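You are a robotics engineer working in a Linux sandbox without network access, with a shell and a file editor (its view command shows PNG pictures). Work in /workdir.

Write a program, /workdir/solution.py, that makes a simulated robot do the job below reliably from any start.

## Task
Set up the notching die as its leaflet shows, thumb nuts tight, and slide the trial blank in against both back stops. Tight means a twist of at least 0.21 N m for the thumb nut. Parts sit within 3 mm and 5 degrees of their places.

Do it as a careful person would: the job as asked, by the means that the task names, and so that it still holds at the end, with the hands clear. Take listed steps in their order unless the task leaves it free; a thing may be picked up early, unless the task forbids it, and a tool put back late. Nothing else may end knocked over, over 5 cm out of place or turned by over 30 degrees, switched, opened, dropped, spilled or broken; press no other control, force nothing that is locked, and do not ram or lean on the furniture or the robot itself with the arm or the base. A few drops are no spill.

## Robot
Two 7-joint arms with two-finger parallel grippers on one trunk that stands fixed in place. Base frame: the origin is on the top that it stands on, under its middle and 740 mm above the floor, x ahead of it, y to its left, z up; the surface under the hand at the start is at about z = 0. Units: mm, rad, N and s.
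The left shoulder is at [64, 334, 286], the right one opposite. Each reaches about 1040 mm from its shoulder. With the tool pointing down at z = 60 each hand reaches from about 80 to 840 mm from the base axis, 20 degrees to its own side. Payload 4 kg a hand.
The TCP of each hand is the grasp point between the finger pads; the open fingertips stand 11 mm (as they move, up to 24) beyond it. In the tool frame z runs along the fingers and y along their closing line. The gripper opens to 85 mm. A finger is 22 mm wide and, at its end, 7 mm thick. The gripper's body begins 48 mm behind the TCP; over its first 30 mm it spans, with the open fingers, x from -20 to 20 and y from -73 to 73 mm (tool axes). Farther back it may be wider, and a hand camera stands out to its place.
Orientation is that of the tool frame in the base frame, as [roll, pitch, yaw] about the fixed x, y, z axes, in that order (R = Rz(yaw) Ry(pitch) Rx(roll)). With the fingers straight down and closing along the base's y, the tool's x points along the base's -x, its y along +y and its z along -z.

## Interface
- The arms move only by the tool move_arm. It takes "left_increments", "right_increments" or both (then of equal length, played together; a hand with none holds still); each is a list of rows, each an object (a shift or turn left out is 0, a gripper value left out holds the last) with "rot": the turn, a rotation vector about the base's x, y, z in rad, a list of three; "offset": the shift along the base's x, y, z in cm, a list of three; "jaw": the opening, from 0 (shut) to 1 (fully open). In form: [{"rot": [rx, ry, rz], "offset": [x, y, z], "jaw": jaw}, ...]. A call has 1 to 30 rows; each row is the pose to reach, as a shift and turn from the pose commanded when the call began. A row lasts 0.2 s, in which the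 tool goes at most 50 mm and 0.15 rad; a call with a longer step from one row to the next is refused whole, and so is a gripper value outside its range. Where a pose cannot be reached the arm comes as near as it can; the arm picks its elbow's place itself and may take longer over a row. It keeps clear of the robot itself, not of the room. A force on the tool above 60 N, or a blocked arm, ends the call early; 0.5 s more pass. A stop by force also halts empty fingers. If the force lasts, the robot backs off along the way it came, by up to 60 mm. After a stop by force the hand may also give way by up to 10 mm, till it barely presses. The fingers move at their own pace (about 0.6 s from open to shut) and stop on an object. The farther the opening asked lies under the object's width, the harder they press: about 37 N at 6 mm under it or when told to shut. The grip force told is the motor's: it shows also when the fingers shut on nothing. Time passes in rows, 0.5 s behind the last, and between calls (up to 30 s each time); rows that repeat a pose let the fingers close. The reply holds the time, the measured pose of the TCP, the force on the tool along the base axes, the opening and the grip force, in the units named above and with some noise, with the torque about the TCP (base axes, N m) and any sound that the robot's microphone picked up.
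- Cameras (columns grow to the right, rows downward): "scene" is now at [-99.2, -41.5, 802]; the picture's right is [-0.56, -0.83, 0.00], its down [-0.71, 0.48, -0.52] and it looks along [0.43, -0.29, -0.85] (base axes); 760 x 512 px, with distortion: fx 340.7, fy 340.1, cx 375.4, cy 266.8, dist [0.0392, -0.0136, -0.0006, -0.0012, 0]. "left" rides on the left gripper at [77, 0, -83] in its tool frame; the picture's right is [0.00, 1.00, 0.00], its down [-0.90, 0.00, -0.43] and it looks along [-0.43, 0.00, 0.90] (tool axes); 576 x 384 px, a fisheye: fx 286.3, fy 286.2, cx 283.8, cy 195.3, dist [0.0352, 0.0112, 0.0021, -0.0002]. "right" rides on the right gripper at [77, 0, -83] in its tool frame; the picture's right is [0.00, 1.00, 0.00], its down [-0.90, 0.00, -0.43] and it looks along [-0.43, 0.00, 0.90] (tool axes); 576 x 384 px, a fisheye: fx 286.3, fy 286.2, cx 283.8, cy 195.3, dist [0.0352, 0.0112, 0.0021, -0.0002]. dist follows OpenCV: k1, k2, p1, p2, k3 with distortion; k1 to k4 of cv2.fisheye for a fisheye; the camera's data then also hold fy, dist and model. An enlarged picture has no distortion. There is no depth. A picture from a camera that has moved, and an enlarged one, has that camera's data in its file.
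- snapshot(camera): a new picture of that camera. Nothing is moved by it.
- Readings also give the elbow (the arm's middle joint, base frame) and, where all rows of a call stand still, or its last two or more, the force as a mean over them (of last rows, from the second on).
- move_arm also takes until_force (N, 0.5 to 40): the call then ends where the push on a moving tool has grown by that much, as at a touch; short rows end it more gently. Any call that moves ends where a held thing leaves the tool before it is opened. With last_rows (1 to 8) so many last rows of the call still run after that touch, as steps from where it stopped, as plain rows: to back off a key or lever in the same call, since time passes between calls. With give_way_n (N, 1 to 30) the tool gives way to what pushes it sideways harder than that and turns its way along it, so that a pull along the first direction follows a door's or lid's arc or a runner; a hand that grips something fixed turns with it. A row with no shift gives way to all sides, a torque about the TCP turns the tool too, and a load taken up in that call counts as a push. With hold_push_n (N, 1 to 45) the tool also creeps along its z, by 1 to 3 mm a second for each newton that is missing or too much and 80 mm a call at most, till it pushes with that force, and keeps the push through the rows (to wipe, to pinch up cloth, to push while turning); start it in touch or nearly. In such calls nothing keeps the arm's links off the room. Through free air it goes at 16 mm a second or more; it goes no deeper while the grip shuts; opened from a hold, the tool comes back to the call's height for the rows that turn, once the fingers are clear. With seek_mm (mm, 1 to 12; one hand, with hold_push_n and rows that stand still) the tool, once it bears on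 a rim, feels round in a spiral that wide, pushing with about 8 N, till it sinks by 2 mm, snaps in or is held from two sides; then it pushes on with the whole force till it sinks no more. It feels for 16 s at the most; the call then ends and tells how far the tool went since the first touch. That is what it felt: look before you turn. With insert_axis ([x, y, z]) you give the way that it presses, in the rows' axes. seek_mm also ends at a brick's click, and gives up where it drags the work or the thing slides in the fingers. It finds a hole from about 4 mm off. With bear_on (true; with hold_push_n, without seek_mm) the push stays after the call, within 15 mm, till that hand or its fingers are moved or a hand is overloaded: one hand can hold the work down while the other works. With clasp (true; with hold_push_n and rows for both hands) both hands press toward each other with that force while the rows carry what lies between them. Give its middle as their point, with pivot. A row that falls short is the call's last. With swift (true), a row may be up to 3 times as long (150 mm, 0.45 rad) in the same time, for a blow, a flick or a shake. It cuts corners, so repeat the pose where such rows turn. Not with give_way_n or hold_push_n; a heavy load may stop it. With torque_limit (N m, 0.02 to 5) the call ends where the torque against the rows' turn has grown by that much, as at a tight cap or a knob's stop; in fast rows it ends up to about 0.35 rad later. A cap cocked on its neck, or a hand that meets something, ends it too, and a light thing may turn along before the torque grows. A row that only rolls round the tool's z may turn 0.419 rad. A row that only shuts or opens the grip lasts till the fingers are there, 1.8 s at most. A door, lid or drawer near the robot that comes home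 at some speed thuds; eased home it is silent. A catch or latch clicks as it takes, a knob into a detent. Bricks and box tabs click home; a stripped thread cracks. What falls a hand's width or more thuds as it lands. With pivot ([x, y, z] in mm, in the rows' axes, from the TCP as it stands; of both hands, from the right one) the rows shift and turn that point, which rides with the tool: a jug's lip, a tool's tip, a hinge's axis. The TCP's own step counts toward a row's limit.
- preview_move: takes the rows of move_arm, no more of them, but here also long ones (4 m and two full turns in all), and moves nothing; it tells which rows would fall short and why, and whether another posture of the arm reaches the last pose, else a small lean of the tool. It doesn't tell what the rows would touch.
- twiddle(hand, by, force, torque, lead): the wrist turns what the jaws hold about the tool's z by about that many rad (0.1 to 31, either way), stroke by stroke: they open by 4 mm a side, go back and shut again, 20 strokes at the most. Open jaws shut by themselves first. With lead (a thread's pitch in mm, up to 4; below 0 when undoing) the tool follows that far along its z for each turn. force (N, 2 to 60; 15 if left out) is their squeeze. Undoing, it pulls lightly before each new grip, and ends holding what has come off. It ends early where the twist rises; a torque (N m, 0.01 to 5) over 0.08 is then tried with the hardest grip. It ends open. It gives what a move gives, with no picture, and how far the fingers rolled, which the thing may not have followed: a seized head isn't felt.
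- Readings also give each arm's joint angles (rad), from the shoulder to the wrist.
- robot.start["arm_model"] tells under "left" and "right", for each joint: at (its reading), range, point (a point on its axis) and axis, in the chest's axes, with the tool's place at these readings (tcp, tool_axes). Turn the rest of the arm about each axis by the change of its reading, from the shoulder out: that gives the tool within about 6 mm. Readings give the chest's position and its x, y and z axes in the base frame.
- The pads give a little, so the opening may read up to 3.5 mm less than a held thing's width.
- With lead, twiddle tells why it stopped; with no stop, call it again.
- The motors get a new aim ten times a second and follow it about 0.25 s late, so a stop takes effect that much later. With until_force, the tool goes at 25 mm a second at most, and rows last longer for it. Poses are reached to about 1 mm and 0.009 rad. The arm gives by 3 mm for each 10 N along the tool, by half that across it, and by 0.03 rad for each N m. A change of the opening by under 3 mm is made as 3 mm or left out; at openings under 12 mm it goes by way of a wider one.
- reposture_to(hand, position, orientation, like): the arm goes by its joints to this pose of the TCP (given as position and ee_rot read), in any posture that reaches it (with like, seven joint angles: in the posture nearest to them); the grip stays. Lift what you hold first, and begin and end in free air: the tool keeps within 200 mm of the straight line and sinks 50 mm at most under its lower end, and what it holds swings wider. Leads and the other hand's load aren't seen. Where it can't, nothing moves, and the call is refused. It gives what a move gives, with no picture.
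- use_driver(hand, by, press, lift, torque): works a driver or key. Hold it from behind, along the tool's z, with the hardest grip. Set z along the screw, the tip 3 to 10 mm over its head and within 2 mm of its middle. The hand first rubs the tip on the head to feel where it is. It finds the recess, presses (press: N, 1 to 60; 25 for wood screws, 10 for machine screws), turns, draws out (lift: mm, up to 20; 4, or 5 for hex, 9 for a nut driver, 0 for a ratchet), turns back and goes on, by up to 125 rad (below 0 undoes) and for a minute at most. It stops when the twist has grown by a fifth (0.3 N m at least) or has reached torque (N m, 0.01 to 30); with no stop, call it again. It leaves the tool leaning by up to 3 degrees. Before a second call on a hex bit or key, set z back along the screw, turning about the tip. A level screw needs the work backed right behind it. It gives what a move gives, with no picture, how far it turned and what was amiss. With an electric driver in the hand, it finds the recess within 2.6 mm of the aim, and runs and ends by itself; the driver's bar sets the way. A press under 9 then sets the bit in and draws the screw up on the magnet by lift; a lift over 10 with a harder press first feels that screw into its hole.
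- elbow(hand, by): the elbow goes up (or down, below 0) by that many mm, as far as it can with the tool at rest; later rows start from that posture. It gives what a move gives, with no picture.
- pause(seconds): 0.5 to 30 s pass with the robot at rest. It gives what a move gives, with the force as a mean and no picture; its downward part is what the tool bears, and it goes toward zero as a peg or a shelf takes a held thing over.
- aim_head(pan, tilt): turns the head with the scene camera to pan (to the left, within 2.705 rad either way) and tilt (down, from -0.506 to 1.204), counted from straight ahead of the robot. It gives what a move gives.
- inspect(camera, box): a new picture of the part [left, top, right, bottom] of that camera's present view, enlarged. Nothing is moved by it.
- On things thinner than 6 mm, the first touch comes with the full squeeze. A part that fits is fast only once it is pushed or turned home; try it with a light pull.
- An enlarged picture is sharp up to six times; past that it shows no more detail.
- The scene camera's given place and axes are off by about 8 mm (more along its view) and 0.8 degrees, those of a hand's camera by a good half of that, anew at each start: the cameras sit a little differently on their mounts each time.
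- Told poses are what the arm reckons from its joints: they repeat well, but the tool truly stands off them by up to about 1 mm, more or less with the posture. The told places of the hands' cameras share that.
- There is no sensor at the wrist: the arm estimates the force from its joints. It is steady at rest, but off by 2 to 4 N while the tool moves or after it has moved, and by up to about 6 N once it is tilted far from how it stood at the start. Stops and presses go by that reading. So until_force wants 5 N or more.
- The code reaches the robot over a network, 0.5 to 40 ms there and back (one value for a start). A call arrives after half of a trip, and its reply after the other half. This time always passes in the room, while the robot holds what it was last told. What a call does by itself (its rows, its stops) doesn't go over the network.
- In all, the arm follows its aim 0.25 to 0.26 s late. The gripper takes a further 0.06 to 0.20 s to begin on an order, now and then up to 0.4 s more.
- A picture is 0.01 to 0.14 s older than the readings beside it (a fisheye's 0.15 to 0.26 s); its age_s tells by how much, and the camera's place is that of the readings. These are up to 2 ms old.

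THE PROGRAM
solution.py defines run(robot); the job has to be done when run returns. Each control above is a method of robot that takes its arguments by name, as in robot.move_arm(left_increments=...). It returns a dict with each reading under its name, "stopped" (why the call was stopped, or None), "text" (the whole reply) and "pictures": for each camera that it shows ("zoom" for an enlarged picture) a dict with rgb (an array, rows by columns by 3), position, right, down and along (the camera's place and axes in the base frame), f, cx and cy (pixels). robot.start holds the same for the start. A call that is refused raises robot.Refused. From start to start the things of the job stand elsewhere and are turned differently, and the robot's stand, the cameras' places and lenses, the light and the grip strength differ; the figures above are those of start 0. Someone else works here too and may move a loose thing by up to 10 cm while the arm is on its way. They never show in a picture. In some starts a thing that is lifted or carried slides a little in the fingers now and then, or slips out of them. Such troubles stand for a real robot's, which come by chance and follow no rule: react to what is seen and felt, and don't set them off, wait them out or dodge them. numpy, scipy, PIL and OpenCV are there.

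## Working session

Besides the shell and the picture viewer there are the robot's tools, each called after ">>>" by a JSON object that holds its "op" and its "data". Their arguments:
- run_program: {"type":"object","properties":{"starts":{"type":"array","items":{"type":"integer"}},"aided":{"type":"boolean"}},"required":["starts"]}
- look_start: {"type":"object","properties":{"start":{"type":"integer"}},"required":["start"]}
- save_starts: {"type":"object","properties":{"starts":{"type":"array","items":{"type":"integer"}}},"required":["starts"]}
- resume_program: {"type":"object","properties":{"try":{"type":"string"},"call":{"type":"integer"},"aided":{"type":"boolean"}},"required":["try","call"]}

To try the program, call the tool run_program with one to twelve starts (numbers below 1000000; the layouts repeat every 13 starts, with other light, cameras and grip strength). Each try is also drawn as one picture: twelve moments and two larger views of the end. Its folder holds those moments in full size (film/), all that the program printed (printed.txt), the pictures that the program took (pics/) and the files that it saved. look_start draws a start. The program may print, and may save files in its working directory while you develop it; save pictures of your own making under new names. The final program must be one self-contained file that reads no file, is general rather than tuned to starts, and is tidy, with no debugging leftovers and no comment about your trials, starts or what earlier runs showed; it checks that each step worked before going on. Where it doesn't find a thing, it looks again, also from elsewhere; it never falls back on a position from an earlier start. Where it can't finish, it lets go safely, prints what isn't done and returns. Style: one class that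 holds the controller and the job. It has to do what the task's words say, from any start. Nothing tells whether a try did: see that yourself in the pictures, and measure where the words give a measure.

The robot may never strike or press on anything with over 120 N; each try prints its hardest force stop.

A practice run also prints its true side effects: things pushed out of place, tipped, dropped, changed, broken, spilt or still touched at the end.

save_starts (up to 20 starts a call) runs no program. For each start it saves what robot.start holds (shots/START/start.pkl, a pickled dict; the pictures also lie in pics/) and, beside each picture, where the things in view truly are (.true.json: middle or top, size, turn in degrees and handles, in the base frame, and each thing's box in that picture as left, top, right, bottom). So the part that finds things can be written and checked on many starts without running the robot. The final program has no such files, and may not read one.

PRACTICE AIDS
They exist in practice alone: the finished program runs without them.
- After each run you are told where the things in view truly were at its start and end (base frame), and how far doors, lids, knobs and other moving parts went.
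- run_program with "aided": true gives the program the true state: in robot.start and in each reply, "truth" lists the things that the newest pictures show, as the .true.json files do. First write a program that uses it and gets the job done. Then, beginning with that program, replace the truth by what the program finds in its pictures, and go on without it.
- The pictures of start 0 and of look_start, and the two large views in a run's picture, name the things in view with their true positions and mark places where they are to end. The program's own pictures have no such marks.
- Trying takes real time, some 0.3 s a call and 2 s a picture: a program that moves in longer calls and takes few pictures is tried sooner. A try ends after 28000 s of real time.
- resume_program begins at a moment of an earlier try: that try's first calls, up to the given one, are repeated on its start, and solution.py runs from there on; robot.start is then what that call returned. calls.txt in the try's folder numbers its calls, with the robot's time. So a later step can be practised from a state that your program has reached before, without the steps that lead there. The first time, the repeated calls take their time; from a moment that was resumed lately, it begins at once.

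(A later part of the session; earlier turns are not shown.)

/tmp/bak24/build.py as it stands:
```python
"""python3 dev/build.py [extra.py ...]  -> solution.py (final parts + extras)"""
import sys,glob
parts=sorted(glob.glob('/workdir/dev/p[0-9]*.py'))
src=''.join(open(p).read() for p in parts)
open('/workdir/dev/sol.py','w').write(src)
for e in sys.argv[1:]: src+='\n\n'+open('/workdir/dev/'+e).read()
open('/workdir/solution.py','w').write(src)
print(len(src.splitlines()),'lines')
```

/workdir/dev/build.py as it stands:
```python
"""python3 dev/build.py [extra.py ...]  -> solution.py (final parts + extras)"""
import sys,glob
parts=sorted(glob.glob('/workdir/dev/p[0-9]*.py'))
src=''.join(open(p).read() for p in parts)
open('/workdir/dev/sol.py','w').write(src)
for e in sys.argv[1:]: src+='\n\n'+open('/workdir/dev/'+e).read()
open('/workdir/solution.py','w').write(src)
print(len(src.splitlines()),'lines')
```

```bash
cd /workdir; cat dev/p4_blank.py; cat dev/dbg.py
```

```text
    # ------------------------------------------------------------------ the blank

    def aloft(self, hand, tool):
        """A pose above that of a level tool, and farther out where the arm cannot fold that close."""
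        rise = max(60, 110 - tool[2, 3])
        reach = moved(tool, (0, 0, -WRIST)) + rise * Z - self.shoulder[hand]
        stretch = max(0, np.sqrt(max(0, 285 ** 2 - reach[2] ** 2)) / np.hypot(*reach[:2]) - 1)
        return shift(*(stretch * reach[:2]), rise) @ tool

    def overhangs(self, pose):
        """Places to pinch the blank in some pose: the shut tool, and the ways it may come, each with its opening."""
        if on_stand(pose) and self.stand:
            for flat in ledge_tools(self.stand.pose):
                yield flat, [pitched(self.stand.pose, flat, gap) for gap in (8, 22)]
            return
        for grip in rim_grips():
            lower = moved(shift(z=-LEAVE_OPENING / 2 - 7) @ pose @ grip, PAD)
            if np.maximum(lower[:, 2], self.edge - lower[:, 0]).min() > 4:
                yield pose @ grip, [(pose @ grip, LEAVE_OPENING)]

    def ledges(self, blank, pose):
        """The ways of a hand to an overhang of the blank, if that lay in some pose, and up with it."""
        around = {hand: self.surroundings(hand, blank) for hand in HANDS}
        for hand in HANDS:
            around[hand].bodies.append(prism(rectangle(self.edge, self.wall, -1500, 1500), -60, 0))
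        for (flat, approaches), hand in product(self.overhangs(pose), HANDS):
            grip = from_behind(inverse(pose) @ flat)
            cost = pinch_cost(grip) + 3 * tried(blank, flat)
            for rank, (tool, opening) in enumerate(approaches if cost < np.inf else ()):
                outside = withdrawn(tool, grip, pose[:3, 2])
                stations = [(tool, opening, None) for tool in (self.aloft(hand, outside), outside, tool)]
                stations.append((self.aloft(hand, tool), 1, cargo("blank", grip)))
                way = opening and self.way(hand, stations, around[hand])
                if way:
                    way.cost += cost + 0.7 * rank
                    yield SimpleNamespace(**vars(way), hand=hand, flat=flat, grip=grip, tool=tool, outside=outside,
                                          opening=opening)
                    break

    def feed_way(self, hand, grip, around):
        """The way of a hand that leads the blank as far into the die as it can and draws back, or None."""
        for depth in (27, 15, 3):
            tools = [self.die @ feeding(x, z) @ grip for x, z in ((-85, 67.5), (-55, 67.5), (depth, 65))]
            outside = withdrawn(tools[-1], grip)
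            stations = [(self.aloft(hand, tools[0]), 1, cargo("blank", grip))] + [(tool, 1, None) for tool in tools]
            stations += [(tool, LEAVE_OPENING, None) for tool in (tools[-1], outside, self.aloft(hand, outside))]
            way = self.way(hand, stations, around)
            if way:
                way.cost += (27 - depth) / 40
                return SimpleNamespace(**vars(way), tools=tools, outside=outside)
        return None

    def plan_feed(self, hand, grip, around):
        """Like feed_way, but the arm also has to be able to get there."""
        way = self.feed_way(hand, grip, around)
        if way:
            way.cost += self.access(hand, way.joints, around, 1, cargo("blank", grip))
        return way if way and way.cost < np.inf else None

    def plan_pinch(self, blank):
        """The best way to pinch the blank, or None; a grip that also suits the die saves handing it over."""
        best = None
        for ledge in sorted(self.ledges(blank, blank.pose), key=lambda ledge: ledge.cost):
            hand, limit = ledge.hand, best.cost if best else np.inf
            if ledge.cost > limit:
                break
            around = self.surroundings(hand, blank)
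            feed = self.plan_feed(hand, ledge.grip, around)
            ledge.cost += feed.cost if feed else HANDING_COST * (1 + 0.4 * (hand == self.nearer_hand()))
            if ledge.cost < limit:
                ledge.cost += self.access(hand, ledge.last, around, 1, cargo("blank", ledge.grip))
            if ledge.cost < limit:
                ledge.cost += self.access(hand, ledge.joints, self.surroundings(hand), int(OPEN), None)
            best = ledge if ledge.cost < limit else best
        return best

    def track(self, blank):
        """Shifts that lead the blank over free bench till it overhangs the edge where it can be pinched."""
        room = leeway("blank", blank.pose, (self.free_bench(blank) > 0) | (GRID[..., 0] < self.edge + 12))
        row = abs(COARSE[:, 0, 0] - self.edge - BRINK).argmin()
        room[:row] = -50
        total, previous = sliding(room, blank.pose)
        costs, spin = total.reshape(room.shape)[row], turn(Z, heading(blank.pose[:3, 0]))
        for _ in range(8):
            column = costs.argmin()
            if next(self.ledges(blank, shift(*COARSE[row, column]) @ spin), None):
                return shifts(trail(previous, row * len(costs) + column), blank.pose)
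            costs[max(column - 7, 0):column + 8] = np.inf
        raise RuntimeError("the blank cannot be slid to the edge of the bench")

    def plan_haul(self, blank):
        """The press with the fingertips that takes the blank farthest along its track."""
        track, around, best = self.track(blank), {hand: self.surroundings(hand, blank) for hand in HANDS}, None
        for (cost, tool, opening), hand in product(pressings("blank", blank.pose), self.mount):
            if best and cost > 4:
                break
            hover, tip = shift(z=20) @ tool @ shift(z=-80), moved(tool, (0, 0, fingertip(opening)))
            for count in range(len(best.path) if best else 0, len(track)):
                path = track[:count + 1]
                tools = [hover, tool] + [shift(*point) @ tool for point in path] + [shift(*path[-1]) @ hover]
                backed = (tip + path)[:, 0].min() - opening / 2 > self.edge + BRINK - 4
                way = backed and self.way(hand, [(pose, opening, None) for pose in tools], around[hand])
                if not way or way.gap < 5 or self.shunned(hand, way.joints):
                    break
                best = SimpleNamespace(hand=hand, joints=way.joints, tool=tool, opening=opening, path=path)
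        if best is None:
            raise RuntimeError("no hand can slide the blank")
        return best

    def see_blank(self):
        """Measures the blank from two sides, and by it the stand when it is first seen."""
        blank, views = self.find("blank")[0], []
        for _ in range(2):
            views.append(self.look_from_afar(blank.pose[:3, 3], 320, 260, [view.eye for view in views]))
            self.take_in(views[-1])
        tipped = 0.01 * (blank.pose[2, 2] < 0.9995)
        fits = [align(views, "blank", blank.pose, scale * np.array((3, 3, 0.7, tipped, tipped, 0.03)),
                      self.bodies(blank)) for scale in (1, 4)]
        blank.pose, share = max(fits, key=lambda fit: round(fit[1], 1))
        if share < 0.6 or not self.knows(blank):
            self.forget(blank)
            raise RuntimeError("the blank is not where it was")
        if self.stand is None and on_stand(blank.pose):
            pose = shift(z=STAND_TOP - blank.pose[2, 3]) @ blank.pose @ STAND
            self.stand = SimpleNamespace(kind="stand", pose=pose, loose=False)
            self.things.append(self.stand)
        return blank

    def pinch(self, blank, ledge):
        """Takes the blank by its faces where it overhangs."""
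        hand, views = ledge.hand, []
        self.travel(hand, ledge.joints, ledge.opening)
        for near in (False, True):
            if near:
                self.move(hand, ledge.outside, step=12, rest=2)
            views.append(self.look(hand, blank.pose[:3, 3], 200))
        pose, share = align(views, "blank", blank.pose, (3, 3, 2, 0, 0, 0.02), self.bodies(blank))
        blank.failed.append(ledge.flat)
        if share < 0.7 or apart(pose, blank.pose)[0] > (9 if hand in self.mount else 16):
            raise RuntimeError("the blank lies otherwise than it was seen")
        if self.meets(hand, ledge.tool, 5, 8):
            self.move(hand, ledge.outside, step=8)
            raise RuntimeError("the fingers met something under the blank")
        self.set_jaws(hand, 0)
        load = SimpleNamespace(thing=blank, hand=hand, width=1, grip=ledge.grip, jams=0)
        if not self.holding(load):
            self.set_jaws(hand, ledge.opening)
            self.move(hand, ledge.outside, step=8)
            raise RuntimeError("the blank was not gripped")
        self.load = load
        self.move(hand, shift(z=15) @ ledge.tool, self.aloft(hand, ledge.tool), step=8, rest=2)
        self.mat |= footprint(placed(SHAPES["blank"].bodies, blank.pose), 0) & ~self.stuff & (GRID[..., 0] > self.edge)

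    def measure_grip(self, view):
        """Notes how a picture from the other hand shows the blank in the fingers; returns its pose, or None."""
        load = self.load
        tool = self.tool(load.hand)
        pads, expected = tool @ shift(*PAD.mean(0)), tool @ inverse(load.grip)
        screens = self.bodies()[DIE_BODIES:] + placed(SHAPES["blank"].bodies, expected)
        die, share = align([view], "die", self.die, (4, 4, 4, 0.006, 0.006, 0.006), screens)
        if share > 0.8 and apart(expected, self.die)[0] < 250:
            view.eye = self.die @ inverse(die) @ view.eye
        fits = [align([view], "blank", pads @ turn(Y, angle) @ inverse(pads) @ expected,
                      (8, 3, 8, 0.01, 0.1, 0.01), frame=pads) for angle in (0, 0.1, -0.1, 0.35, -0.35, 0.6, -0.6)]
        pose, share = max(fits, key=lambda fit: fit[1])
        if share < 0.8:
            return None
        grip = from_behind(inverse(pose) @ tool)
        tip = moved(grip, (0, 0, fingertip(1)))
        load.grip = level(*tip[:2], 0, heading(grip[:3, 2]), np.sign(grip[2, 1]) * np.pi / 2)
        return tool @ inverse(grip)

    def see_held_blank(self, point):
        """Brings the other hand's camera over the held blank; returns the blank's pose."""
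        hand, eyes = self.load.hand, []
        for _ in range(3):
            view = self.look_from_afar(point, 320, 280, eyes, [HANDS[hand == "left"]])
            eyes.append(view.eye)
            if self.measure_grip(view) is not None:
                return self.tool(hand) @ inverse(self.load.grip)
        raise RuntimeError("the blank is not seen in the fingers")

    def plan_handing(self, giver, taker):
        """Where one hand holds the blank out, and in which grip the other takes it by the opposite edge."""
        grip, around, grips, best = self.load.grip, self.surroundings(taker, other=self.parked(giver)), [], None
        for cost, other in edge_grips():
            if len(grips) < 4 or cost < grips[3][0] - 0.5:
                feed = self.plan_feed(taker, other, around)
                grips = sorted(grips + [(cost + (feed.cost if feed else HANDING_COST), other)], key=lambda g: g[0])
        around, untidy = self.surroundings(giver), ndimage.uniform_filter(np.float32(~self.mat), int(240 / CELL))
        for x, y, z, yaw in product((300, 400), range(-240, 241, 120), (170, 260), np.arange(24) * np.pi / 12):
            pose = shift(x, y, z) @ turn(Z, yaw)
            effort, held = 2 * untidy[cells((x, y))] + z / 200, pose @ grip
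            if held[1, 2] * self.shoulder[giver][1] > -200 or best and effort + grips[0][0] > best.cost:
                continue
            stations = [(held, 1, cargo("blank", grip)), (withdrawn(held, grip), HANDING_OPENING, None)]
            giving = self.way(giver, stations, around)
            for cost, other in grips[:4] if giving else ():
                tool = pose @ turn(Z, np.pi) @ other
                stations = [(withdrawn(tool, other), HANDING_OPENING, None), (tool, HANDING_OPENING, None)]
                taking = self.way(taker, stations, self.surroundings(taker, other=giving.joints))
                cost += effort + giving.cost + (taking.cost if taking else np.inf)
                if cost < (best.cost if best else np.inf):
                    best = SimpleNamespace(cost=cost, giving=giving.joints, taking=taking.joints, grip=other)
        if best is None:
            raise RuntimeError("the blank cannot be handed over")
        return best

    def hand_over(self):
        """Passes the blank to the other hand, which first measures how it is held."""
        load, blank, giver = self.load, self.load.thing, self.load.hand
        taker = HANDS[giver == "left"]
        plan = self.plan_handing(giver, taker)
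        self.travel(giver, plan.giving)
        planned = self.tool(giver) @ inverse(load.grip)
        pose = self.see_held_blank(planned[:3, 3])
        if max(np.divide(apart(pose, planned), (25, 0.2))) > 1:
            return
        flat = shift(*pose[:3, 3]) @ turn(Z, heading(pose[:3, 0]) + np.pi)
        tool = flat @ plan.grip
        self.travel(taker, plan.taking, HANDING_OPENING)
        self.move(taker, withdrawn(tool, plan.grip), rest=1)
        touched = self.meets(taker, tool, 5, 8)
        taken = SimpleNamespace(thing=blank, hand=taker, width=1, grip=plan.grip, jams=0)
        if not touched:
            self.set_jaws(taker, 0)
        if touched or not self.holding(taken):
            self.set_jaws(taker, HANDING_OPENING)
            self.move(taker, withdrawn(tool, plan.grip), step=10)
            raise RuntimeError("the other hand did not get the blank")
        self.load = taken
        self.set_jaws(giver, HANDING_OPENING)
        self.move(giver, withdrawn(self.tool(giver), load.grip), step=10)

    def feed(self, way):
        """Leads the held blank, watched by the other hand, more than half way in under the strippers, and lets go."""
        load, hand = self.load, self.load.hand
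        mate, mouth = HANDS[hand == "left"], moved(self.die, (-90, 0, STUD_TOP))
        self.travel(hand, way.joints)
        self.see_held_blank(mouth)
        watched = self.feed_way(hand, load.grip, self.surroundings(hand, other=self.joints(mate)))
        if not watched:
            self.park(mate)
        around = self.surroundings(hand, other=self.joints(mate))
        way = watched or self.feed_way(hand, load.grip, around)
        if way is None:
            return
        self.go(hand, way.joints)
        for lift in (0, -2, 2):
            self.move(hand, way.tools[0], step=8, rest=2)
            pose = self.measure_grip(self.look(mate, mouth, 240)) if watched else None
            if pose is not None:
                way = self.feed_way(hand, load.grip, around)
                if way is None:
                    raise RuntimeError("the blank has shifted in the fingers")
                lift += np.clip((self.tool(hand) @ inverse(load.grip) - pose)[2] @ (60, 0, 0, 1), -2, 2)
            first, *others, outside = shift(z=lift) @ (way.tools + [way.outside])
            self.move(hand, first, step=5, rest=1)
            if not self.follow(hand, others, step=4.5, rest=1, until_force=10):
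                break
        else:
            load.jams += 1
            self.move(hand, first, self.aloft(hand, first), step=8)
            raise RuntimeError("the blank does not go in under the strippers")
        self.load, self.fed = None, True
        self.forget(load.thing)
        self.set_jaws(hand, LEAVE_OPENING)
        self.move(hand, outside, step=8, rest=2)
        self.move(hand, self.aloft(hand, outside), step=12)

    def blank_in_die(self, view):
        """The blank's pose in the die's frame, if a picture shows it under the strippers."""
        die, screens = self.see_die(view), self.bodies()[3:]
        fits = [align([view], "blank", die @ shift(x) @ HOME, (6, 0.5, 0.4, 0, 0, 0.015), screens)
                for x in range(0, -81, -16)]
        pose, share = max(fits, key=lambda fit: fit[1])
        return inverse(die) @ pose if share > 0.65 else None

    def push_blank(self, pose):
        """Pushes the blank on with the shut fingers; tells whether it is felt and seen to be at both stops."""
        options, along, start = [], self.die[:3, 0], pose[0, 3] - 12
        for (cost, tool), hand in product(pushings(), self.mount):
            tools = [self.die @ shift(x, 0, z) @ tool for x, z in ((start, 60), (start, 0), (0, 0), (-10, 110))]
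            way = self.way(hand, [(tool, 0, None) for tool in tools], self.surroundings(hand))
            options += [(cost + way.cost + (hand != self.active), hand, way.joints, tools)] if way else []
        if not options:
            raise RuntimeError("no hand can get behind the blank")
        _, hand, joints, (_, behind, home, above) = min(options, key=lambda option: option[0])
        self.travel(hand, joints, 0)
        self.move(hand, shift(z=25) @ behind, step=25)
        if self.meets(hand, behind, 5, 7):
            raise RuntimeError("the fingers met something behind the blank")
        if not self.follow(hand, [shift(*-4 * along) @ home], step=3, rest=1, until_force=12):
            self.follow(hand, [shift(*4 * along) @ home], step=0.5, rest=1, until_force=7)
        short = difference(self.tool(hand), home)[:3] @ along
        self.follow(hand, [shift(*-10 * along) @ self.tool(hand)], step=3)
        self.move(hand, above, step=15, rest=2, opening=OPEN)
        pose = self.blank_in_die(self.look(hand, moved(self.die, HOME[:3, 3]), 160))
        return abs(short) < 3 and pose is not None and abs(pose[0, 3]) < 1.2 and abs(pose[1, 0]) < 0.012

    def insert_blank(self):
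        """Takes the blank one stage on, from wherever it is; tells whether it is then at the stops."""
        if self.load:
            hand = self.load.hand
            way = self.load.jams < 2 and self.plan_feed(hand, self.load.grip, self.surroundings(hand))
            if way:
                self.feed(way)
            else:
                self.hand_over()
            return False
        if self.fed:
            pose = self.blank_in_die(self.look_from_afar(moved(self.die, (-40, 0, PLATE_TOP)), 280, 190))
            if pose is not None:
                return self.push_blank(pose)
            self.fallen.add("blank")
        blank = self.see_blank()
        ledge = self.plan_pinch(blank)
        if ledge:
            self.pinch(blank, ledge)
            return False
        self.fallen.add("blank")
        if blank.pose[0, 3] > self.edge + 150:
            self.survey([(self.edge + 130, blank.pose[1, 3])], 420)
        self.drag(blank, self.plan_haul(blank))
        return False

    # ------------------------------------------------------------------ the job

    def fit_one(self, kind, seats):
        """Tries to put a part on one of the empty seats, which then leaves the list."""
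        if self.load:
            self.set_aside(self.free_spots(self.load.thing))
            if kind in self.fallen:
                self.search(kind, self.die[:2, 3], len(self.loose(kind)) + 1)
        for index, seat in enumerate(seats):
            if kind in self.last_seen and np.linalg.norm(self.last_seen[kind] - seat[:2, 3]) < 20:
                self.things.append(loose_thing(kind, seat, 1, 200))
                if self.seated(self.things[-1], seat):
                    del self.last_seen[kind], seats[index]
                    return True
        things = self.find(kind, len(seats))
        things = [thing for thing in things if on_die(thing.pose)] or things[:len(seats)]
        plans = filter(None, (self.plan_pick(thing, seats) for thing in things))
        plan = min(plans, key=lambda plan: plan.cost, default=None)
        if plan is None or plan.cost > AWKWARD and len(plan.thing.failed) > 2:
            self.bring_out(plan.thing if plan else things[0])
            return False
        if not self.pick(plan):
            return False
        seats.pop(self.put(seats))
        self.drags = 0
        return True

    def recover(self):
        """After a mishap: notes whether the load is lost, and gets the hand up into free air."""
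        hand, load, self.load = self.active, self.load, None
        self.command("pause", seconds=1)
        if load and self.holding(load):
            self.load = load
        elif load:
            load.thing.pose = self.tool(load.hand) @ inverse(load.grip)
            self.lose(load.thing)
            if self.opening(load.hand) > 2:
                self.set_jaws(load.hand, min(max(load.width, self.opening(load.hand)) + 9, OPEN))
        if hand and self.tool(hand)[2, 3] < 150:
            self.follow(hand, [self.aloft(hand, self.tool(hand))], step=8, until_force=20)

    def persist(self, step, *arguments):
        """Repeats a step until it tells that it is done."""
        failures = 0
        for _ in range(ROUNDS):
            try:
                if step(*arguments):
                    return
            except self.mishaps as mishap:
                failures += 1
                with suppress(*self.mishaps):
                    self.recover()
                if failures == TRIES:
                    raise
                print(f"Trying again, since {mishap}.")
        raise RuntimeError("it did not work in many tries")

    def give_up(self):
        """Lowers what a hand holds until it rests on something, and lets go."""
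        load = self.load
        if load:
            tool = self.tool(load.hand)
            self.follow(load.hand, [shift(z=10 - tool[2, 3]) @ tool], step=5, until_force=8)
            if load.thing.kind != "blank":
                return self.let_go(80)
            self.load = None
            self.set_jaws(load.hand, LEAVE_OPENING)
            outside = withdrawn(shift(z=5) @ self.tool(load.hand), load.grip)
            self.move(load.hand, outside, self.aloft(load.hand, outside), step=8)

    def work(self):
        try:
            self.persist(self.find_die)
            self.survey(self.die[:2, 3] + PLACES, 460)
            for hand in set(HANDS) - set(self.mount):
                with suppress(*self.mishaps):
                    self.calibrate(hand, self.die)
            self.bar_leaflets()
            for kind, seats in STEPS.items():
                seats = [self.die @ seat for seat in seats]
                while seats:
                    self.persist(self.fit_one, kind, seats)
                self.undone.pop(0)
            for nut in [thing for thing in self.things if thing.kind == "nut" and not thing.loose]:
                self.persist(self.tighten, nut)
            self.undone.pop(0)
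            self.persist(self.insert_blank)
            print("The die is set up and the blank is in.")
        except (*self.mishaps, LookupError) as reason:
            print(f"Stopped, since {reason}. Not done: {', '.join(self.undone)}.")
            with suppress(*self.mishaps):
                self.give_up()
        with suppress(*self.mishaps):
            for hand in HANDS:
                self.park(hand)


def run(robot):
    DieSetter(robot).work()
import pickle, time, traceback
LOG=[]
class Tap:
    def __init__(s,robot): s._r=robot; s.start=robot.start; s.Refused=robot.Refused; s.n=0
    def __getattr__(s,name):
        def call(**kw):
            s.n+=1
            try: r=getattr(s._r,name)(**kw)
            except s.Refused as e:
                trace('REFUSED',name,e); raise
            h=kw.get('hand') or ('left' if 'left_increments' in kw else 'right')
            if name in('move_arm','reposture_to','twiddle'):
                trace(f"#{s.n} t={r['clock']} {name} {h[0]} n={len(kw.get(h+'_increments',[]))} p={r[h+'_position']} F={r[h+'_contact_force']} o={r[h+'_opening']} q={np.round(r[h+'_joint angles'],2).tolist()}",r['stopped'] or '',r.get('sound',''),r.get('heard',''))
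            else: trace(f"#{s.n} {name}")
            return r
        return call
TR=open('trace.txt','w')
def trace(*a): print(*a,file=TR,flush=True)
def say(*a): print(*a); trace(*a)
def fmt(p): return f"{np.round(p[:3,3],1).tolist()} yaw {np.degrees(heading(p[:3,0])):.1f} tilt {np.degrees(np.arccos(min(1,p[2,2]))):.1f}"
_pic=DieSetter.picture
def picture(self,camera,box):
    v=_pic(self,camera,box); v.id=len(LOG); z=dict(self.readings['pictures']['zoom']); z['rgb']=cv2.imencode('.png',z['rgb'],[cv2.IMWRITE_PNG_COMPRESSION,1])[1]
    LOG.append(dict(pic=z,camera=camera,mount=self.mount.get(camera,np.eye(4)),screens=v.screens,tool=self.tool(camera) if camera in HANDS else None,die=self.die,call=self.robot.n,truth=self.readings.get('truth'),
        things=[(t.kind,t.pose.copy()) for t in self.things],load=self.load and (self.load.thing.kind,self.load.grip.copy())))
    trace('  view',v.id,camera,'eye',v.eye[:3,3].round())
    return v
DieSetter.picture=picture
_align=align
def align(views,kind,pose,spread,screens=(),frame=None):
    p,s=_align(views,kind,pose,spread,screens,frame)
    for v in views: LOG[v.id].setdefault('fits',[]).append(dict(kind=kind,start=pose,pose=p,share=s,spread=spread,frame=frame,views=[w.id for w in views],screens=list(screens)))
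    return p,s
def finish(): pickle.dump(LOG,open('views.pkl','wb'))
import os
def wrap_method(name,show):
    f=getattr(DieSetter,name)
    def g(self,*a,**k):
        trace('>>',name,*[x.kind+' '+fmt(x.pose) if hasattr(x,'kind') else (x.thing.kind+' '+fmt(x.thing.pose)+f' {x.hand} cost {x.cost:.2f} tilt {np.degrees(np.arccos(-(x.thing.pose@x.grip)[2,2].clip(-1,1))):.0f}' if hasattr(x,'thing') else x if isinstance(x,str) else '' ) for x in a])
        try: r=f(self,*a,**k)
        except RuntimeError as e: trace('<< FAIL',name,e); raise
        if show: trace('<<',name,show(self,a,r))
        return r
    setattr(DieSetter,name,g)
def gf(p): return f"tip {np.round(moved(p,(0,0,24.3))).tolist()} dir {np.degrees(heading(p[:3,2])):.0f} roll {p[2,1]:.0f}"
for n,sh in dict(seek=lambda s,a,r:[fmt(t.pose)+f' m{t.match:.2f}' for t in s.loose(a[0]) if t.doubt==200],see_held_blank=lambda s,a,r:(fmt(r),gf(s.load.grip)),pick=lambda s,a,r:r,put=None,drag=None,bring_out=None,set_aside=None,recover=None,pinch=None,hand_over=None,feed=None,push_blank=lambda s,a,r:r,
    calibrate=lambda s,a,r:r and (fmt(s.die),np.round(difference(np.eye(4),s.mount[a[0]])*[1,1,1,1e3,1e3,1e3],1).tolist()),
    measure_grip=lambda s,a,r:(r is not None and fmt(inverse(s.die)@r),gf(s.load.grip)),plan_haul=lambda s,a,r:(r.hand,np.round(r.path[-1]).tolist(),len(r.path)),
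    seated=lambda s,a,r:(bool(r),fmt(inverse(s.die)@a[0].pose)),tighten=lambda s,a,r:fmt(inverse(s.die)@a[0].pose),
    find=lambda s,a,r:[(np.round(t.pose[:3,3]).tolist(),round(float(t.match),2)) for t in r],
    blank_in_die=lambda s,a,r:r is not None and fmt(r),see_blank=lambda s,a,r:fmt(r.pose),
    plan_pinch=lambda s,a,r:r and (r.hand,gf(r.grip),round(float(r.cost),2)),plan_handing=lambda s,a,r:(gf(r.grip),round(float(r.cost),2))).items(): wrap_method(n,sh)
def save_state(d,name):
    pickle.dump(({k:v for k,v in vars(d).items() if k not in('robot','readings','mishaps')},d.robot.start),open(name+'.pkl','wb')); trace('STATE',name,'after call',d.robot.n)
def load_state(robot,path,drop=('blank',)):
    st,start=pickle.load(open(path,'rb')); t=Tap(robot); now=dict(robot.start); t.start=start; d=DieSetter(t); vars(d).update(st); d.readings.update(now); return d
_persist=DieSetter.persist
def persist(self,step,*a):
    name=getattr(step,'__name__','')
    if name=='insert_blank' or (name=='fit_one' and len(a[1])==len(STEPS[a[0]])): save_state(self,'state_'+(a[0] if a else 'blank'))
    return _persist(self,step,*a)
DieSetter.persist=persist
def run(robot):
    d=DieSetter(Tap(robot))
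    try: d.work()
    except Exception: say(traceback.format_exc())
    finish()
```

```bash
cd /workdir; python3 dev/build.py dbg.py; awk 'length>120' dev/sol.py | wc -l; python3 -m pyflakes dev/sol.py 2>&1 | head
```

```text
2515 lines
0
python3.13: No module named pyflakes
```

>>> {"op": "run_program", "data": {"starts": [233,234,235,236,237,238,239,240,241,245]}}

```text
start 233: the program ran to its end; ended at 1526 s after 485 calls; force stops 0; side effects: none; picture: runs/029_start233/film.png
truly, at the start (base frame, mm): die insert middle [214.0, 189.0, 7.0], turned -19.0 degrees; die insert middle [119.0, 228.0, 7.0], turned -177.0 degrees; die insert middle [212.0, 71.0, 7.0], turned 111.0 degrees; die insert middle [265.0, -255.0, 7.0], turned 18.0 degrees; back stop middle [172.0, -141.0, 20.0], turned -107.0 degrees; side gauge middle [469.0, 462.0, 4.0], turned -143.0 degrees; stripper bar middle [327.0, 412.0, 5.0], turned -13.0 degrees; back stop middle [447.0, -199.0, 15.0], turned 41.0 degrees; side gauge middle [378.0, -246.0, 4.0], turned 171.0 degrees; stripper bar middle [303.0, -47.0, 5.0], turned 90.0 degrees; trial blank middle [202.0, 452.0, 40.0], turned -77.0 degrees; thumb nut middle [432.0, -48.0, 8.0], turned -137.0 degrees; thumb nut middle [407.0, -135.0, 8.0], turned 166.0 degrees; die leaflet middle [621.0, 97.0, 133.0], turned -90.0 degrees; stop holder middle [166.0, -162.0, 9.0], turned -107.0 degrees; blank stand middle [217.0, 456.0, 20.0], turned -77.0 degrees
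truly, at the end (base frame, mm): die insert middle [274.0, 265.0, 57.0], turned 90.0 degrees; die insert middle [274.0, 75.0, 57.0], turned -90.0 degrees; die insert middle [388.0, 265.0, 57.0], turned 90.0 degrees; die insert middle [388.0, 75.0, 57.0], turned -90.0 degrees; back stop middle [399.0, 210.0, 66.0], turned 164.0 degrees; side gauge middle [331.0, 277.0, 68.0], turned 90.0 degrees; stripper bar middle [331.0, 74.0, 77.0], turned -90.0 degrees; back stop middle [399.0, 130.0, 66.0], turned 73.0 degrees; side gauge middle [331.0, 63.0, 68.0], turned -90.0 degrees; stripper bar middle [331.0, 266.0, 77.0], turned 90.0 degrees; trial blank middle [332.0, 170.0, 65.0], turned -90.0 degrees; thumb nut middle [331.0, 277.0, 89.0], turned -113.0 degrees; thumb nut middle [331.0, 64.0, 89.0], turned 132.0 degrees; folded work shirt middle [250.0, -602.0, 29.0], turned -89.0 degrees; clamp nut middle [236.0, 685.0, 9.0], turned 90.0 degrees; clamp nut middle [236.0, 625.0, 9.0], turned 90.0 degrees
The die is set up and the blank is in.

start 234: the program ran to its end; ended at 1334 s after 485 calls; force stops 0; side effects: none; picture: runs/029_start234/film.png
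truly, at the start (base frame, mm): die insert middle [57.0, -241.0, 7.0], turned -126.0 degrees; die insert middle [145.0, -406.0, 7.0], turned 179.0 degrees; die insert middle [198.0, -974.0, 7.0], turned 176.0 degrees; die insert middle [437.0, -870.0, 7.0], turned -43.0 degrees; back stop middle [285.0, -801.0, 15.0], turned 131.0 degrees; side gauge middle [554.0, -100.0, 4.0], turned 147.0 degrees; stripper bar middle [520.0, -261.0, 5.0], turned -90.0 degrees; back stop middle [467.0, -963.0, 15.0], turned -61.0 degrees; side gauge middle [160.0, -742.0, 4.0], turned -83.0 degrees; stripper bar middle [351.0, -764.0, 5.0], turned 0.0 degrees; trial blank middle [322.0, -246.0, 40.0], turned -115.0 degrees; thumb nut middle [169.0, -623.0, 8.0], turned 99.0 degrees; thumb nut middle [452.0, -697.0, 8.0], turned -48.0 degrees; hairpin strap middle [439.0, -45.0, 6.0], turned -90.0 degrees; hairpin strap middle [371.0, -45.0, 6.0], turned -90.0 degrees; clamp washer middle [301.0, -72.0, 15.0], turned -90.0 degrees
truly, at the end (base frame, mm): die insert middle [274.0, -435.0, 57.0], turned 90.0 degrees; die insert middle [388.0, -435.0, 57.0], turned 90.0 degrees; die insert middle [388.0, -625.0, 57.0], turned -90.0 degrees; die insert middle [274.0, -625.0, 57.0], turned -90.0 degrees; back stop middle [399.0, -490.0, 66.0], turned -169.0 degrees; side gauge middle [331.0, -424.0, 68.0], turned -90.0 degrees; stripper bar middle [331.0, -627.0, 77.0], turned -90.0 degrees; back stop middle [399.0, -570.0, 66.0], turned 118.0 degrees; side gauge middle [331.0, -637.0, 68.0], turned 90.0 degrees; stripper bar middle [331.0, -433.0, 77.0], turned 90.0 degrees; trial blank middle [332.0, -531.0, 65.0], turned 90.0 degrees; thumb nut middle [331.0, -423.0, 89.0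], turned 134.0 degrees; thumb nut middle [331.0, -637.0, 89.0], turned 39.0 degrees; piercing die middle [256.0, 495.0, 15.0], turned -90.0 degrees
Trying again, since the nut slipped.
The die is set up and the blank is in.

start 235: the program ran to its end; ended at 1190 s after 405 calls; force stops 0; side effects: none; picture: runs/029_start235/film.png
truly, at the start (base frame, mm): die insert middle [159.0, 205.0, 7.0], turned -98.0 degrees; die insert middle [292.0, 548.0, 7.0], turned 17.0 degrees; die insert middle [442.0, -167.0, 7.0], turned 43.0 degrees; die insert middle [430.0, 4.0, 7.0], turned 39.0 degrees; back stop middle [173.0, -43.0, 15.0], turned 85.0 degrees; side gauge middle [565.0, 535.0, 4.0], turned 167.0 degrees; stripper bar middle [423.0, 421.0, 5.0], turned 32.0 degrees; back stop middle [149.0, -210.0, 15.0], turned -100.0 degrees; side gauge middle [89.0, -142.0, 4.0], turned 74.0 degrees; stripper bar middle [182.0, 56.0, 5.0], turned 25.0 degrees; trial blank middle [253.0, 426.0, 40.0], turned -98.0 degrees; thumb nut middle [329.0, -45.0, 8.0], turned 106.0 degrees; thumb nut middle [276.0, -72.0, 8.0], turned 81.0 degrees; blank stand middle [268.0, 424.0, 20.0], turned -98.0 degrees; hairpin strap middle [439.0, 655.0, 6.0], turned -90.0 degrees; hairpin strap middle [371.0, 655.0, 6.0], turned -90.0 degrees
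truly, at the end (base frame, mm): die insert middle [274.0, 75.0, 57.0], turned -90.0 degrees; die insert middle [388.0, 75.0, 57.0], turned -90.0 degrees; die insert middle [274.0, 265.0, 57.0], turned 90.0 degrees; die insert middle [388.0, 265.0, 57.0], turned 90.0 degrees; back stop middle [399.0, 130.0, 66.0], turned 176.0 degrees; side gauge middle [331.0, 63.0, 68.0], turned -90.0 degrees; stripper bar middle [331.0, 267.0, 77.0], turned 90.0 degrees; back stop middle [399.0, 210.0, 66.0], turned 49.0 degrees; side gauge middle [331.0, 277.0, 68.0], turned 90.0 degrees; stripper bar middle [331.0, 74.0, 77.0], turned -90.0 degrees; trial blank middle [332.0, 169.0, 65.0], turned -90.0 degrees; thumb nut middle [331.0, 64.0, 89.0], turned -137.0 degrees; thumb nut middle [331.0, 277.0, 89.0], turned 106.0 degrees; folded work shirt middle [250.0, -602.0, 29.0], turned -89.0 degrees; clamp nut middle [236.0, 685.0, 9.0], turned 90.0 degrees; clamp nut middle [236.0, 625.0, 9.0], turned 90.0 degrees
The die is set up and the blank is in.

start 236: the program ran to its end; ended at 1826 s after 501 calls; force stops 0; side effects: none; picture: runs/029_start236/film.png
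truly, at the start (base frame, mm): die insert middle [119.0, 211.0, 7.0], turned 142.0 degrees; die insert middle [167.0, 393.0, 7.0], turned 81.0 degrees; die insert middle [72.0, -125.0, 7.0], turned -156.0 degrees; die insert middle [149.0, 14.0, 7.0], turned 39.0 degrees; back stop middle [237.0, -31.0, 15.0], turned -13.0 degrees; side gauge middle [622.0, 481.0, 4.0], turned 39.0 degrees; stripper bar middle [473.0, 426.0, 5.0], turned -12.0 degrees; back stop middle [376.0, -252.0, 15.0], turned 27.0 degrees; side gauge middle [460.0, -168.0, 4.0], turned 101.0 degrees; stripper bar middle [362.0, -49.0, 5.0], turned 1.0 degrees; trial blank middle [284.0, 467.0, 40.0], turned -60.0 degrees; thumb nut middle [482.0, -53.0, 8.0], turned -48.0 degrees; thumb nut middle [190.0, -54.0, 8.0], turned 88.0 degrees; blank stand middle [297.0, 474.0, 20.0], turned -60.0 degrees; stop holder middle [291.0, -165.0, 9.0], turned -90.0 degrees; die leaflet middle [627.0, 166.0, 133.0], turned -91.0 degrees
truly, at the end (base frame, mm): die insert middle [274.0, 75.0, 57.0], turned -90.0 degrees; die insert middle [388.0, 265.0, 57.0], turned 90.0 degrees; die insert middle [388.0, 75.0, 57.0], turned -90.0 degrees; die insert middle [273.0, 265.0, 57.0], turned 90.0 degrees; back stop middle [399.0, 210.0, 66.0], turned -106.0 degrees; side gauge middle [331.0, 277.0, 68.0], turned -90.0 degrees; stripper bar middle [331.0, 73.0, 77.0], turned -90.0 degrees; back stop middle [399.0, 130.0, 66.0], turned 146.0 degrees; side gauge middle [331.0, 63.0, 68.0], turned 90.0 degrees; stripper bar middle [331.0, 267.0, 77.0], turned 90.0 degrees; trial blank middle [332.0, 170.0, 65.0], turned -90.0 degrees; thumb nut middle [331.0, 277.0, 89.0], turned 39.0 degrees; thumb nut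 middle [331.0, 64.0, 89.0], turned 121.0 degrees; folded work shirt middle [250.0, -602.0, 29.0], turned -89.0 degrees; clamp nut middle [236.0, 685.0, 9.0], turned 90.0 degrees; clamp nut middle [236.0, 625.0, 9.0], turned 90.0 degrees
Trying again, since the blank lies otherwise than it was seen.
The die is set up and the blank is in.

start 237: the program ran to its end; ended at 1352 s after 450 calls; force stops 0; side effects: none; picture: runs/029_start237/film.png
truly, at the start (base frame, mm): die insert middle [121.0, -219.0, 7.0], turned -142.0 degrees; die insert middle [152.0, -376.0, 7.0], turned -33.0 degrees; die insert middle [116.0, -483.0, 7.0], turned 138.0 degrees; die insert middle [64.0, -762.0, 7.0], turned 167.0 degrees; back stop middle [283.0, -820.0, 15.0], turned -77.0 degrees; side gauge middle [538.0, -235.0, 4.0], turned 155.0 degrees; stripper bar middle [407.0, -340.0, 5.0], turned 162.0 degrees; back stop middle [284.0, -873.0, 15.0], turned -78.0 degrees; side gauge middle [432.0, -746.0, 4.0], turned -168.0 degrees; stripper bar middle [353.0, -843.0, 5.0], turned -1.0 degrees; trial blank middle [276.0, -300.0, 40.0], turned -75.0 degrees; thumb nut middle [189.0, -742.0, 8.0], turned 58.0 degrees; thumb nut middle [135.0, -824.0, 8.0], turned 120.0 degrees; clamping leaflet middle [547.0, 170.0, 133.0], turned -90.0 degrees; hairpin strap middle [389.0, -95.0, 6.0], turned -90.0 degrees; hairpin strap middle [321.0, -95.0, 6.0], turned -90.0 degrees
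truly, at the end (base frame, mm): die insert middle [338.0, -675.0, 57.0], turned -91.0 degrees; die insert middle [224.0, -675.0, 57.0], turned -90.0 degrees; die insert middle [225.0, -485.0, 57.0], turned 90.0 degrees; die insert middle [339.0, -485.0, 57.0], turned 90.0 degrees; back stop middle [349.0, -540.0, 66.0], turned 164.0 degrees; side gauge middle [282.0, -687.0, 68.0], turned 90.0 degrees; stripper bar middle [282.0, -676.0, 77.0], turned -90.0 degrees; back stop middle [349.0, -619.0, 66.0], turned -168.0 degrees; side gauge middle [282.0, -474.0, 68.0], turned -90.0 degrees; stripper bar middle [282.0, -483.0, 77.0], turned 90.0 degrees; trial blank middle [282.0, -581.0, 65.0], turned -90.0 degrees; thumb nut middle [281.0, -473.0, 89.0], turned 119.0 degrees; thumb nut middle [281.0, -686.0, 89.0], turned -151.0 degrees; piercing die middle [206.0, 445.0, 15.0], turned -90.0 degrees
The die is set up and the blank is in.

start 238: the program ran to its end; ended at 1439 s after 451 calls; force stops 0; side effects: none; picture: runs/029_start238/film.png
truly, at the start (base frame, mm): die insert middle [232.0, 566.0, 7.0], turned 68.0 degrees; die insert middle [158.0, 300.0, 7.0], turned 177.0 degrees; die insert middle [199.0, 362.0, 7.0], turned -22.0 degrees; die insert middle [187.0, -96.0, 7.0], turned 82.0 degrees; back stop middle [243.0, 21.0, 15.0], turned -31.0 degrees; side gauge middle [617.0, 503.0, 4.0], turned 170.0 degrees; stripper bar middle [450.0, 360.0, 5.0], turned -146.0 degrees; back stop middle [236.0, -205.0, 15.0], turned 24.0 degrees; side gauge middle [105.0, 40.0, 4.0], turned -179.0 degrees; stripper bar middle [389.0, -93.0, 5.0], turned -155.0 degrees; trial blank middle [289.0, 446.0, 40.0], turned -101.0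 degrees; thumb nut middle [231.0, 123.0, 8.0], turned -6.0 degrees; thumb nut middle [194.0, -6.0, 8.0], turned 37.0 degrees; die leaflet middle [629.0, 182.0, 133.0], turned -89.0 degrees; stop holder middle [291.0, -165.0, 9.0], turned -90.0 degrees; blank stand middle [303.0, 443.0, 20.0], turned -101.0 degrees
truly, at the end (base frame, mm): die insert middle [388.0, 75.0, 57.0], turned -89.0 degrees; die insert middle [274.0, 75.0, 57.0], turned -90.0 degrees; die insert middle [388.0, 265.0, 57.0], turned 90.0 degrees; die insert middle [274.0, 266.0, 57.0], turned 90.0 degrees; back stop middle [399.0, 210.0, 66.0], turned -33.0 degrees; side gauge middle [331.0, 63.0, 68.0], turned 90.0 degrees; stripper bar middle [331.0, 266.0, 77.0], turned 90.0 degrees; back stop middle [399.0, 130.0, 66.0], turned 55.0 degrees; side gauge middle [330.0, 277.0, 68.0], turned -90.0 degrees; stripper bar middle [331.0, 74.0, 77.0], turned -90.0 degrees; trial blank middle [332.0, 171.0, 65.0], turned -90.0 degrees; thumb nut middle [331.0, 277.0, 89.0], turned 60.0 degrees; thumb nut middle [331.0, 64.0, 89.0], turned 47.0 degrees; folded work shirt middle [250.0, -602.0, 29.0], turned -89.0 degrees; clamp nut middle [236.0, 685.0, 9.0], turned 90.0 degrees; clamp nut middle [236.0, 625.0, 9.0], turned 90.0 degrees
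The die is set up and the blank is in.

start 239: the program ran to its end; ended at 1265 s after 431 calls; force stops 0; side effects: none; picture: runs/029_start239/film.png
truly, at the start (base frame, mm): die insert middle [214.0, -504.0, 7.0], turned 0.0 degrees; die insert middle [403.0, -148.0, 7.0], turned 4.0 degrees; die insert middle [194.0, -429.0, 7.0], turned -161.0 degrees; die insert middle [186.0, -639.0, 7.0], turned 142.0 degrees; back stop middle [212.0, -742.0, 15.0], turned -39.0 degrees; side gauge middle [635.0, -250.0, 4.0], turned 36.0 degrees; stripper bar middle [197.0, -306.0, 5.0], turned 92.0 degrees; back stop middle [104.0, -900.0, 15.0], turned -130.0 degrees; side gauge middle [461.0, -870.0, 4.0], turned -105.0 degrees; stripper bar middle [73.0, -753.0, 5.0], turned 69.0 degrees; trial blank middle [340.0, -252.0, 40.0], turned -95.0 degrees; thumb nut middle [272.0, -704.0, 8.0], turned 75.0 degrees; thumb nut middle [256.0, -767.0, 8.0], turned 71.0 degrees; clamp washer middle [301.0, -72.0, 15.0], turned -90.0 degrees; hairpin strap middle [371.0, -45.0, 6.0], turned -90.0 degrees; clamp washer middle [301.0, -18.0, 15.0], turned -90.0 degrees
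truly, at the end (base frame, mm): die insert middle [274.0, -625.0, 57.0], turned -90.0 degrees; die insert middle [388.0, -625.0, 57.0], turned -90.0 degrees; die insert middle [274.0, -435.0, 57.0], turned 90.0 degrees; die insert middle [388.0, -435.0, 57.0], turned 90.0 degrees; back stop middle [399.0, -490.0, 66.0], turned 49.0 degrees; side gauge middle [331.0, -424.0, 68.0], turned -90.0 degrees; stripper bar middle [331.0, -626.0, 77.0], turned -90.0 degrees; back stop middle [399.0, -570.0, 66.0], turned 138.0 degrees; side gauge middle [331.0, -637.0, 68.0], turned -90.0 degrees; stripper bar middle [331.0, -433.0, 77.0], turned 90.0 degrees; trial blank middle [332.0, -531.0, 65.0], turned 90.0 degrees; thumb nut middle [331.0, -637.0, 89.0], turned 78.0 degrees; thumb nut middle [331.0, -423.0, 89.0], turned 105.0 degrees; piercing die middle [256.0, 495.0, 15.0], turned -90.0 degrees
The die is set up and the blank is in.

start 240: the program ran to its end; ended at 1648 s after 486 calls; force stops 0; side effects: none; picture: runs/029_start240/film.png
truly, at the start (base frame, mm): die insert middle [194.0, 364.0, 7.0], turned 0.0 degrees; die insert middle [126.0, 469.0, 7.0], turned 136.0 degrees; die insert middle [463.0, -21.0, 7.0], turned 123.0 degrees; die insert middle [213.0, -228.0, 7.0], turned -1.0 degrees; back stop middle [175.0, -3.0, 15.0], turned 149.0 degrees; side gauge middle [578.0, 478.0, 4.0], turned -54.0 degrees; stripper bar middle [441.0, 407.0, 5.0], turned 0.0 degrees; back stop middle [217.0, -91.0, 15.0], turned -72.0 degrees; side gauge middle [465.0, -198.0, 4.0], turned -175.0 degrees; stripper bar middle [373.0, -44.0, 5.0], turned -10.0 degrees; trial blank middle [335.0, 462.0, 40.0], turned -88.0 degrees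; thumb nut middle [202.0, 102.0, 8.0], turned -150.0 degrees; thumb nut middle [194.0, 38.0, 8.0], turned 97.0 degrees; blank stand middle [350.0, 462.0, 20.0], turned -88.0 degrees; stop holder middle [291.0, -165.0, 9.0], turned -90.0 degrees; hairpin strap middle [439.0, 655.0, 6.0], turned -90.0 degrees
truly, at the end (base frame, mm): die insert middle [274.0, 265.0, 57.0], turned 90.0 degrees; die insert middle [388.0, 265.0, 57.0], turned 90.0 degrees; die insert middle [274.0, 75.0, 57.0], turned -90.0 degrees; back stop middle [399.0, 210.0, 66.0], turned 56.0 degrees; side gauge middle [331.0, 64.0, 68.0], turned 90.0 degrees; stripper bar middle [331.0, 267.0, 77.0], turned 90.0 degrees; back stop middle [399.0, 130.0, 66.0], turned -13.0 degrees; side gauge middle [331.0, 277.0, 68.0], turned -90.0 degrees; stripper bar middle [331.0, 73.0, 77.0], turned -90.0 degrees; trial blank middle [332.0, 170.0, 65.0], turned -90.0 degrees; thumb nut middle [331.0, 277.0, 89.0], turned -158.0 degrees; thumb nut middle [331.0, 63.0, 89.0], turned 69.0 degrees; folded work shirt middle [250.0, -602.0, 29.0], turned -89.0 degrees; clamp nut middle [236.0, 685.0, 9.0], turned 90.0 degrees; clamp nut middle [236.0, 625.0, 9.0], turned 90.0 degrees; folded work shirt middle [257.0, -599.0, 9.0], turned -91.0 degrees
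The die is set up and the blank is in.

start 241: the program ran to its end; ended at 1357 s after 478 calls; force stops 0; side effects: none; picture: runs/029_start241/film.png
truly, at the start (base frame, mm): die insert middle [218.0, -514.0, 7.0], turned 58.0 degrees; die insert middle [48.0, -441.0, 7.0], turned -150.0 degrees; die insert middle [195.0, -627.0, 7.0], turned 74.0 degrees; die insert middle [149.0, -454.0, 7.0], turned 43.0 degrees; back stop middle [223.0, -787.0, 7.0], turned 97.0 degrees; side gauge middle [438.0, -156.0, 4.0], turned 81.0 degrees; stripper bar middle [534.0, -252.0, 5.0], turned 111.0 degrees; back stop middle [79.0, -822.0, 15.0], turned -4.0 degrees; side gauge middle [379.0, -969.0, 4.0], turned -158.0 degrees; stripper bar middle [459.0, -622.0, 5.0], turned -166.0 degrees; trial blank middle [250.0, -241.0, 40.0], turned -64.0 degrees; thumb nut middle [442.0, -746.0, 8.0], turned 52.0 degrees; thumb nut middle [242.0, -717.0, 8.0], turned -126.0 degrees; stop holder middle [272.0, -824.0, 9.0], turned -85.0 degrees; hairpin strap middle [439.0, -45.0, 6.0], turned -90.0 degrees; hairpin strap middle [371.0, -45.0, 6.0], turned -90.0 degrees
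truly, at the end (base frame, mm): die insert middle [388.0, -435.0, 57.0], turned 90.0 degrees; die insert middle [388.0, -625.0, 57.0], turned -90.0 degrees; die insert middle [274.0, -625.0, 57.0], turned -90.0 degrees; die insert middle [274.0, -435.0, 57.0], turned 89.0 degrees; back stop middle [399.0, -570.0, 66.0], turned -13.0 degrees; side gauge middle [331.0, -637.0, 68.0], turned -90.0 degrees; stripper bar middle [332.0, -434.0, 77.0], turned 90.0 degrees; back stop middle [399.0, -490.0, 66.0], turned 83.0 degrees; side gauge middle [331.0, -424.0, 68.0], turned 90.0 degrees; stripper bar middle [331.0, -627.0, 77.0], turned -90.0 degrees; trial blank middle [332.0, -530.0, 65.0], turned -90.0 degrees; thumb nut middle [331.0, -637.0, 89.0], turned -103.0 degrees; thumb nut middle [331.0, -423.0, 89.0], turned -99.0 degrees; stop holder middle [272.0, -824.0, 9.0], turned -85.0 degrees; piercing die middle [256.0, 495.0, 15.0], turned -90.0 degrees
Trying again, since the insert slipped.
Trying again, since the stripper slipped.
Trying again, since the stripper slipped.
The die is set up and the blank is in.

start 245: the program ran to its end; ended at 1577 s after 472 calls; force stops 0; side effects: none; picture: runs/029_start245/film.png
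truly, at the start (base frame, mm): die insert middle [460.0, -267.0, 7.0], turned 138.0 degrees; die insert middle [232.0, -48.0, 7.0], turned -6.0 degrees; die insert middle [216.0, -355.0, 7.0], turned -134.0 degrees; die insert middle [195.0, -646.0, 7.0], turned 43.0 degrees; back stop middle [225.0, -777.0, 20.0], turned -59.0 degrees; side gauge middle [598.0, -141.0, 4.0], turned 54.0 degrees; stripper bar middle [362.0, -142.0, 5.0], turned -3.0 degrees; back stop middle [316.0, -873.0, 15.0], turned 104.0 degrees; side gauge middle [421.0, -814.0, 4.0], turned 6.0 degrees; stripper bar middle [448.0, -475.0, 5.0], turned 17.0 degrees; trial blank middle [223.0, -192.0, 40.0], turned -126.0 degrees; thumb nut middle [357.0, -707.0, 8.0], turned 104.0 degrees; thumb nut middle [421.0, -600.0, 8.0], turned 101.0 degrees; hairpin strap middle [439.0, 55.0, 6.0], turned -90.0 degrees; stop holder middle [237.0, -796.0, 9.0], turned -59.0 degrees; hairpin strap middle [371.0, 55.0, 6.0], turned -90.0 degrees
truly, at the end (base frame, mm): die insert middle [274.0, -525.0, 57.0], turned -89.0 degrees; die insert middle [274.0, -335.0, 57.0], turned 90.0 degrees; die insert middle [388.0, -335.0, 57.0], turned 89.0 degrees; die insert middle [388.0, -525.0, 57.0], turned -90.0 degrees; back stop middle [399.0, -390.0, 66.0], turned 92.0 degrees; side gauge middle [331.0, -323.0, 68.0], turned -90.0 degrees; stripper bar middle [332.0, -527.0, 77.0], turned -90.0 degrees; back stop middle [399.0, -470.0, 66.0], turned 135.0 degrees; side gauge middle [331.0, -536.0, 68.0], turned -90.0 degrees; stripper bar middle [331.0, -333.0, 77.0], turned 90.0 degrees; trial blank middle [332.0, -431.0, 65.0], turned -90.0 degrees; thumb nut middle [331.0, -537.0, 89.0], turned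 134.0 degrees; thumb nut middle [331.0, -323.0, 89.0], turned 125.0 degrees; piercing die middle [256.0, 595.0, 15.0], turned -90.0 degrees; stop holder middle [236.0, -796.0, 9.0], turned -58.0 degrees
The die is set up and the blank is in.
```

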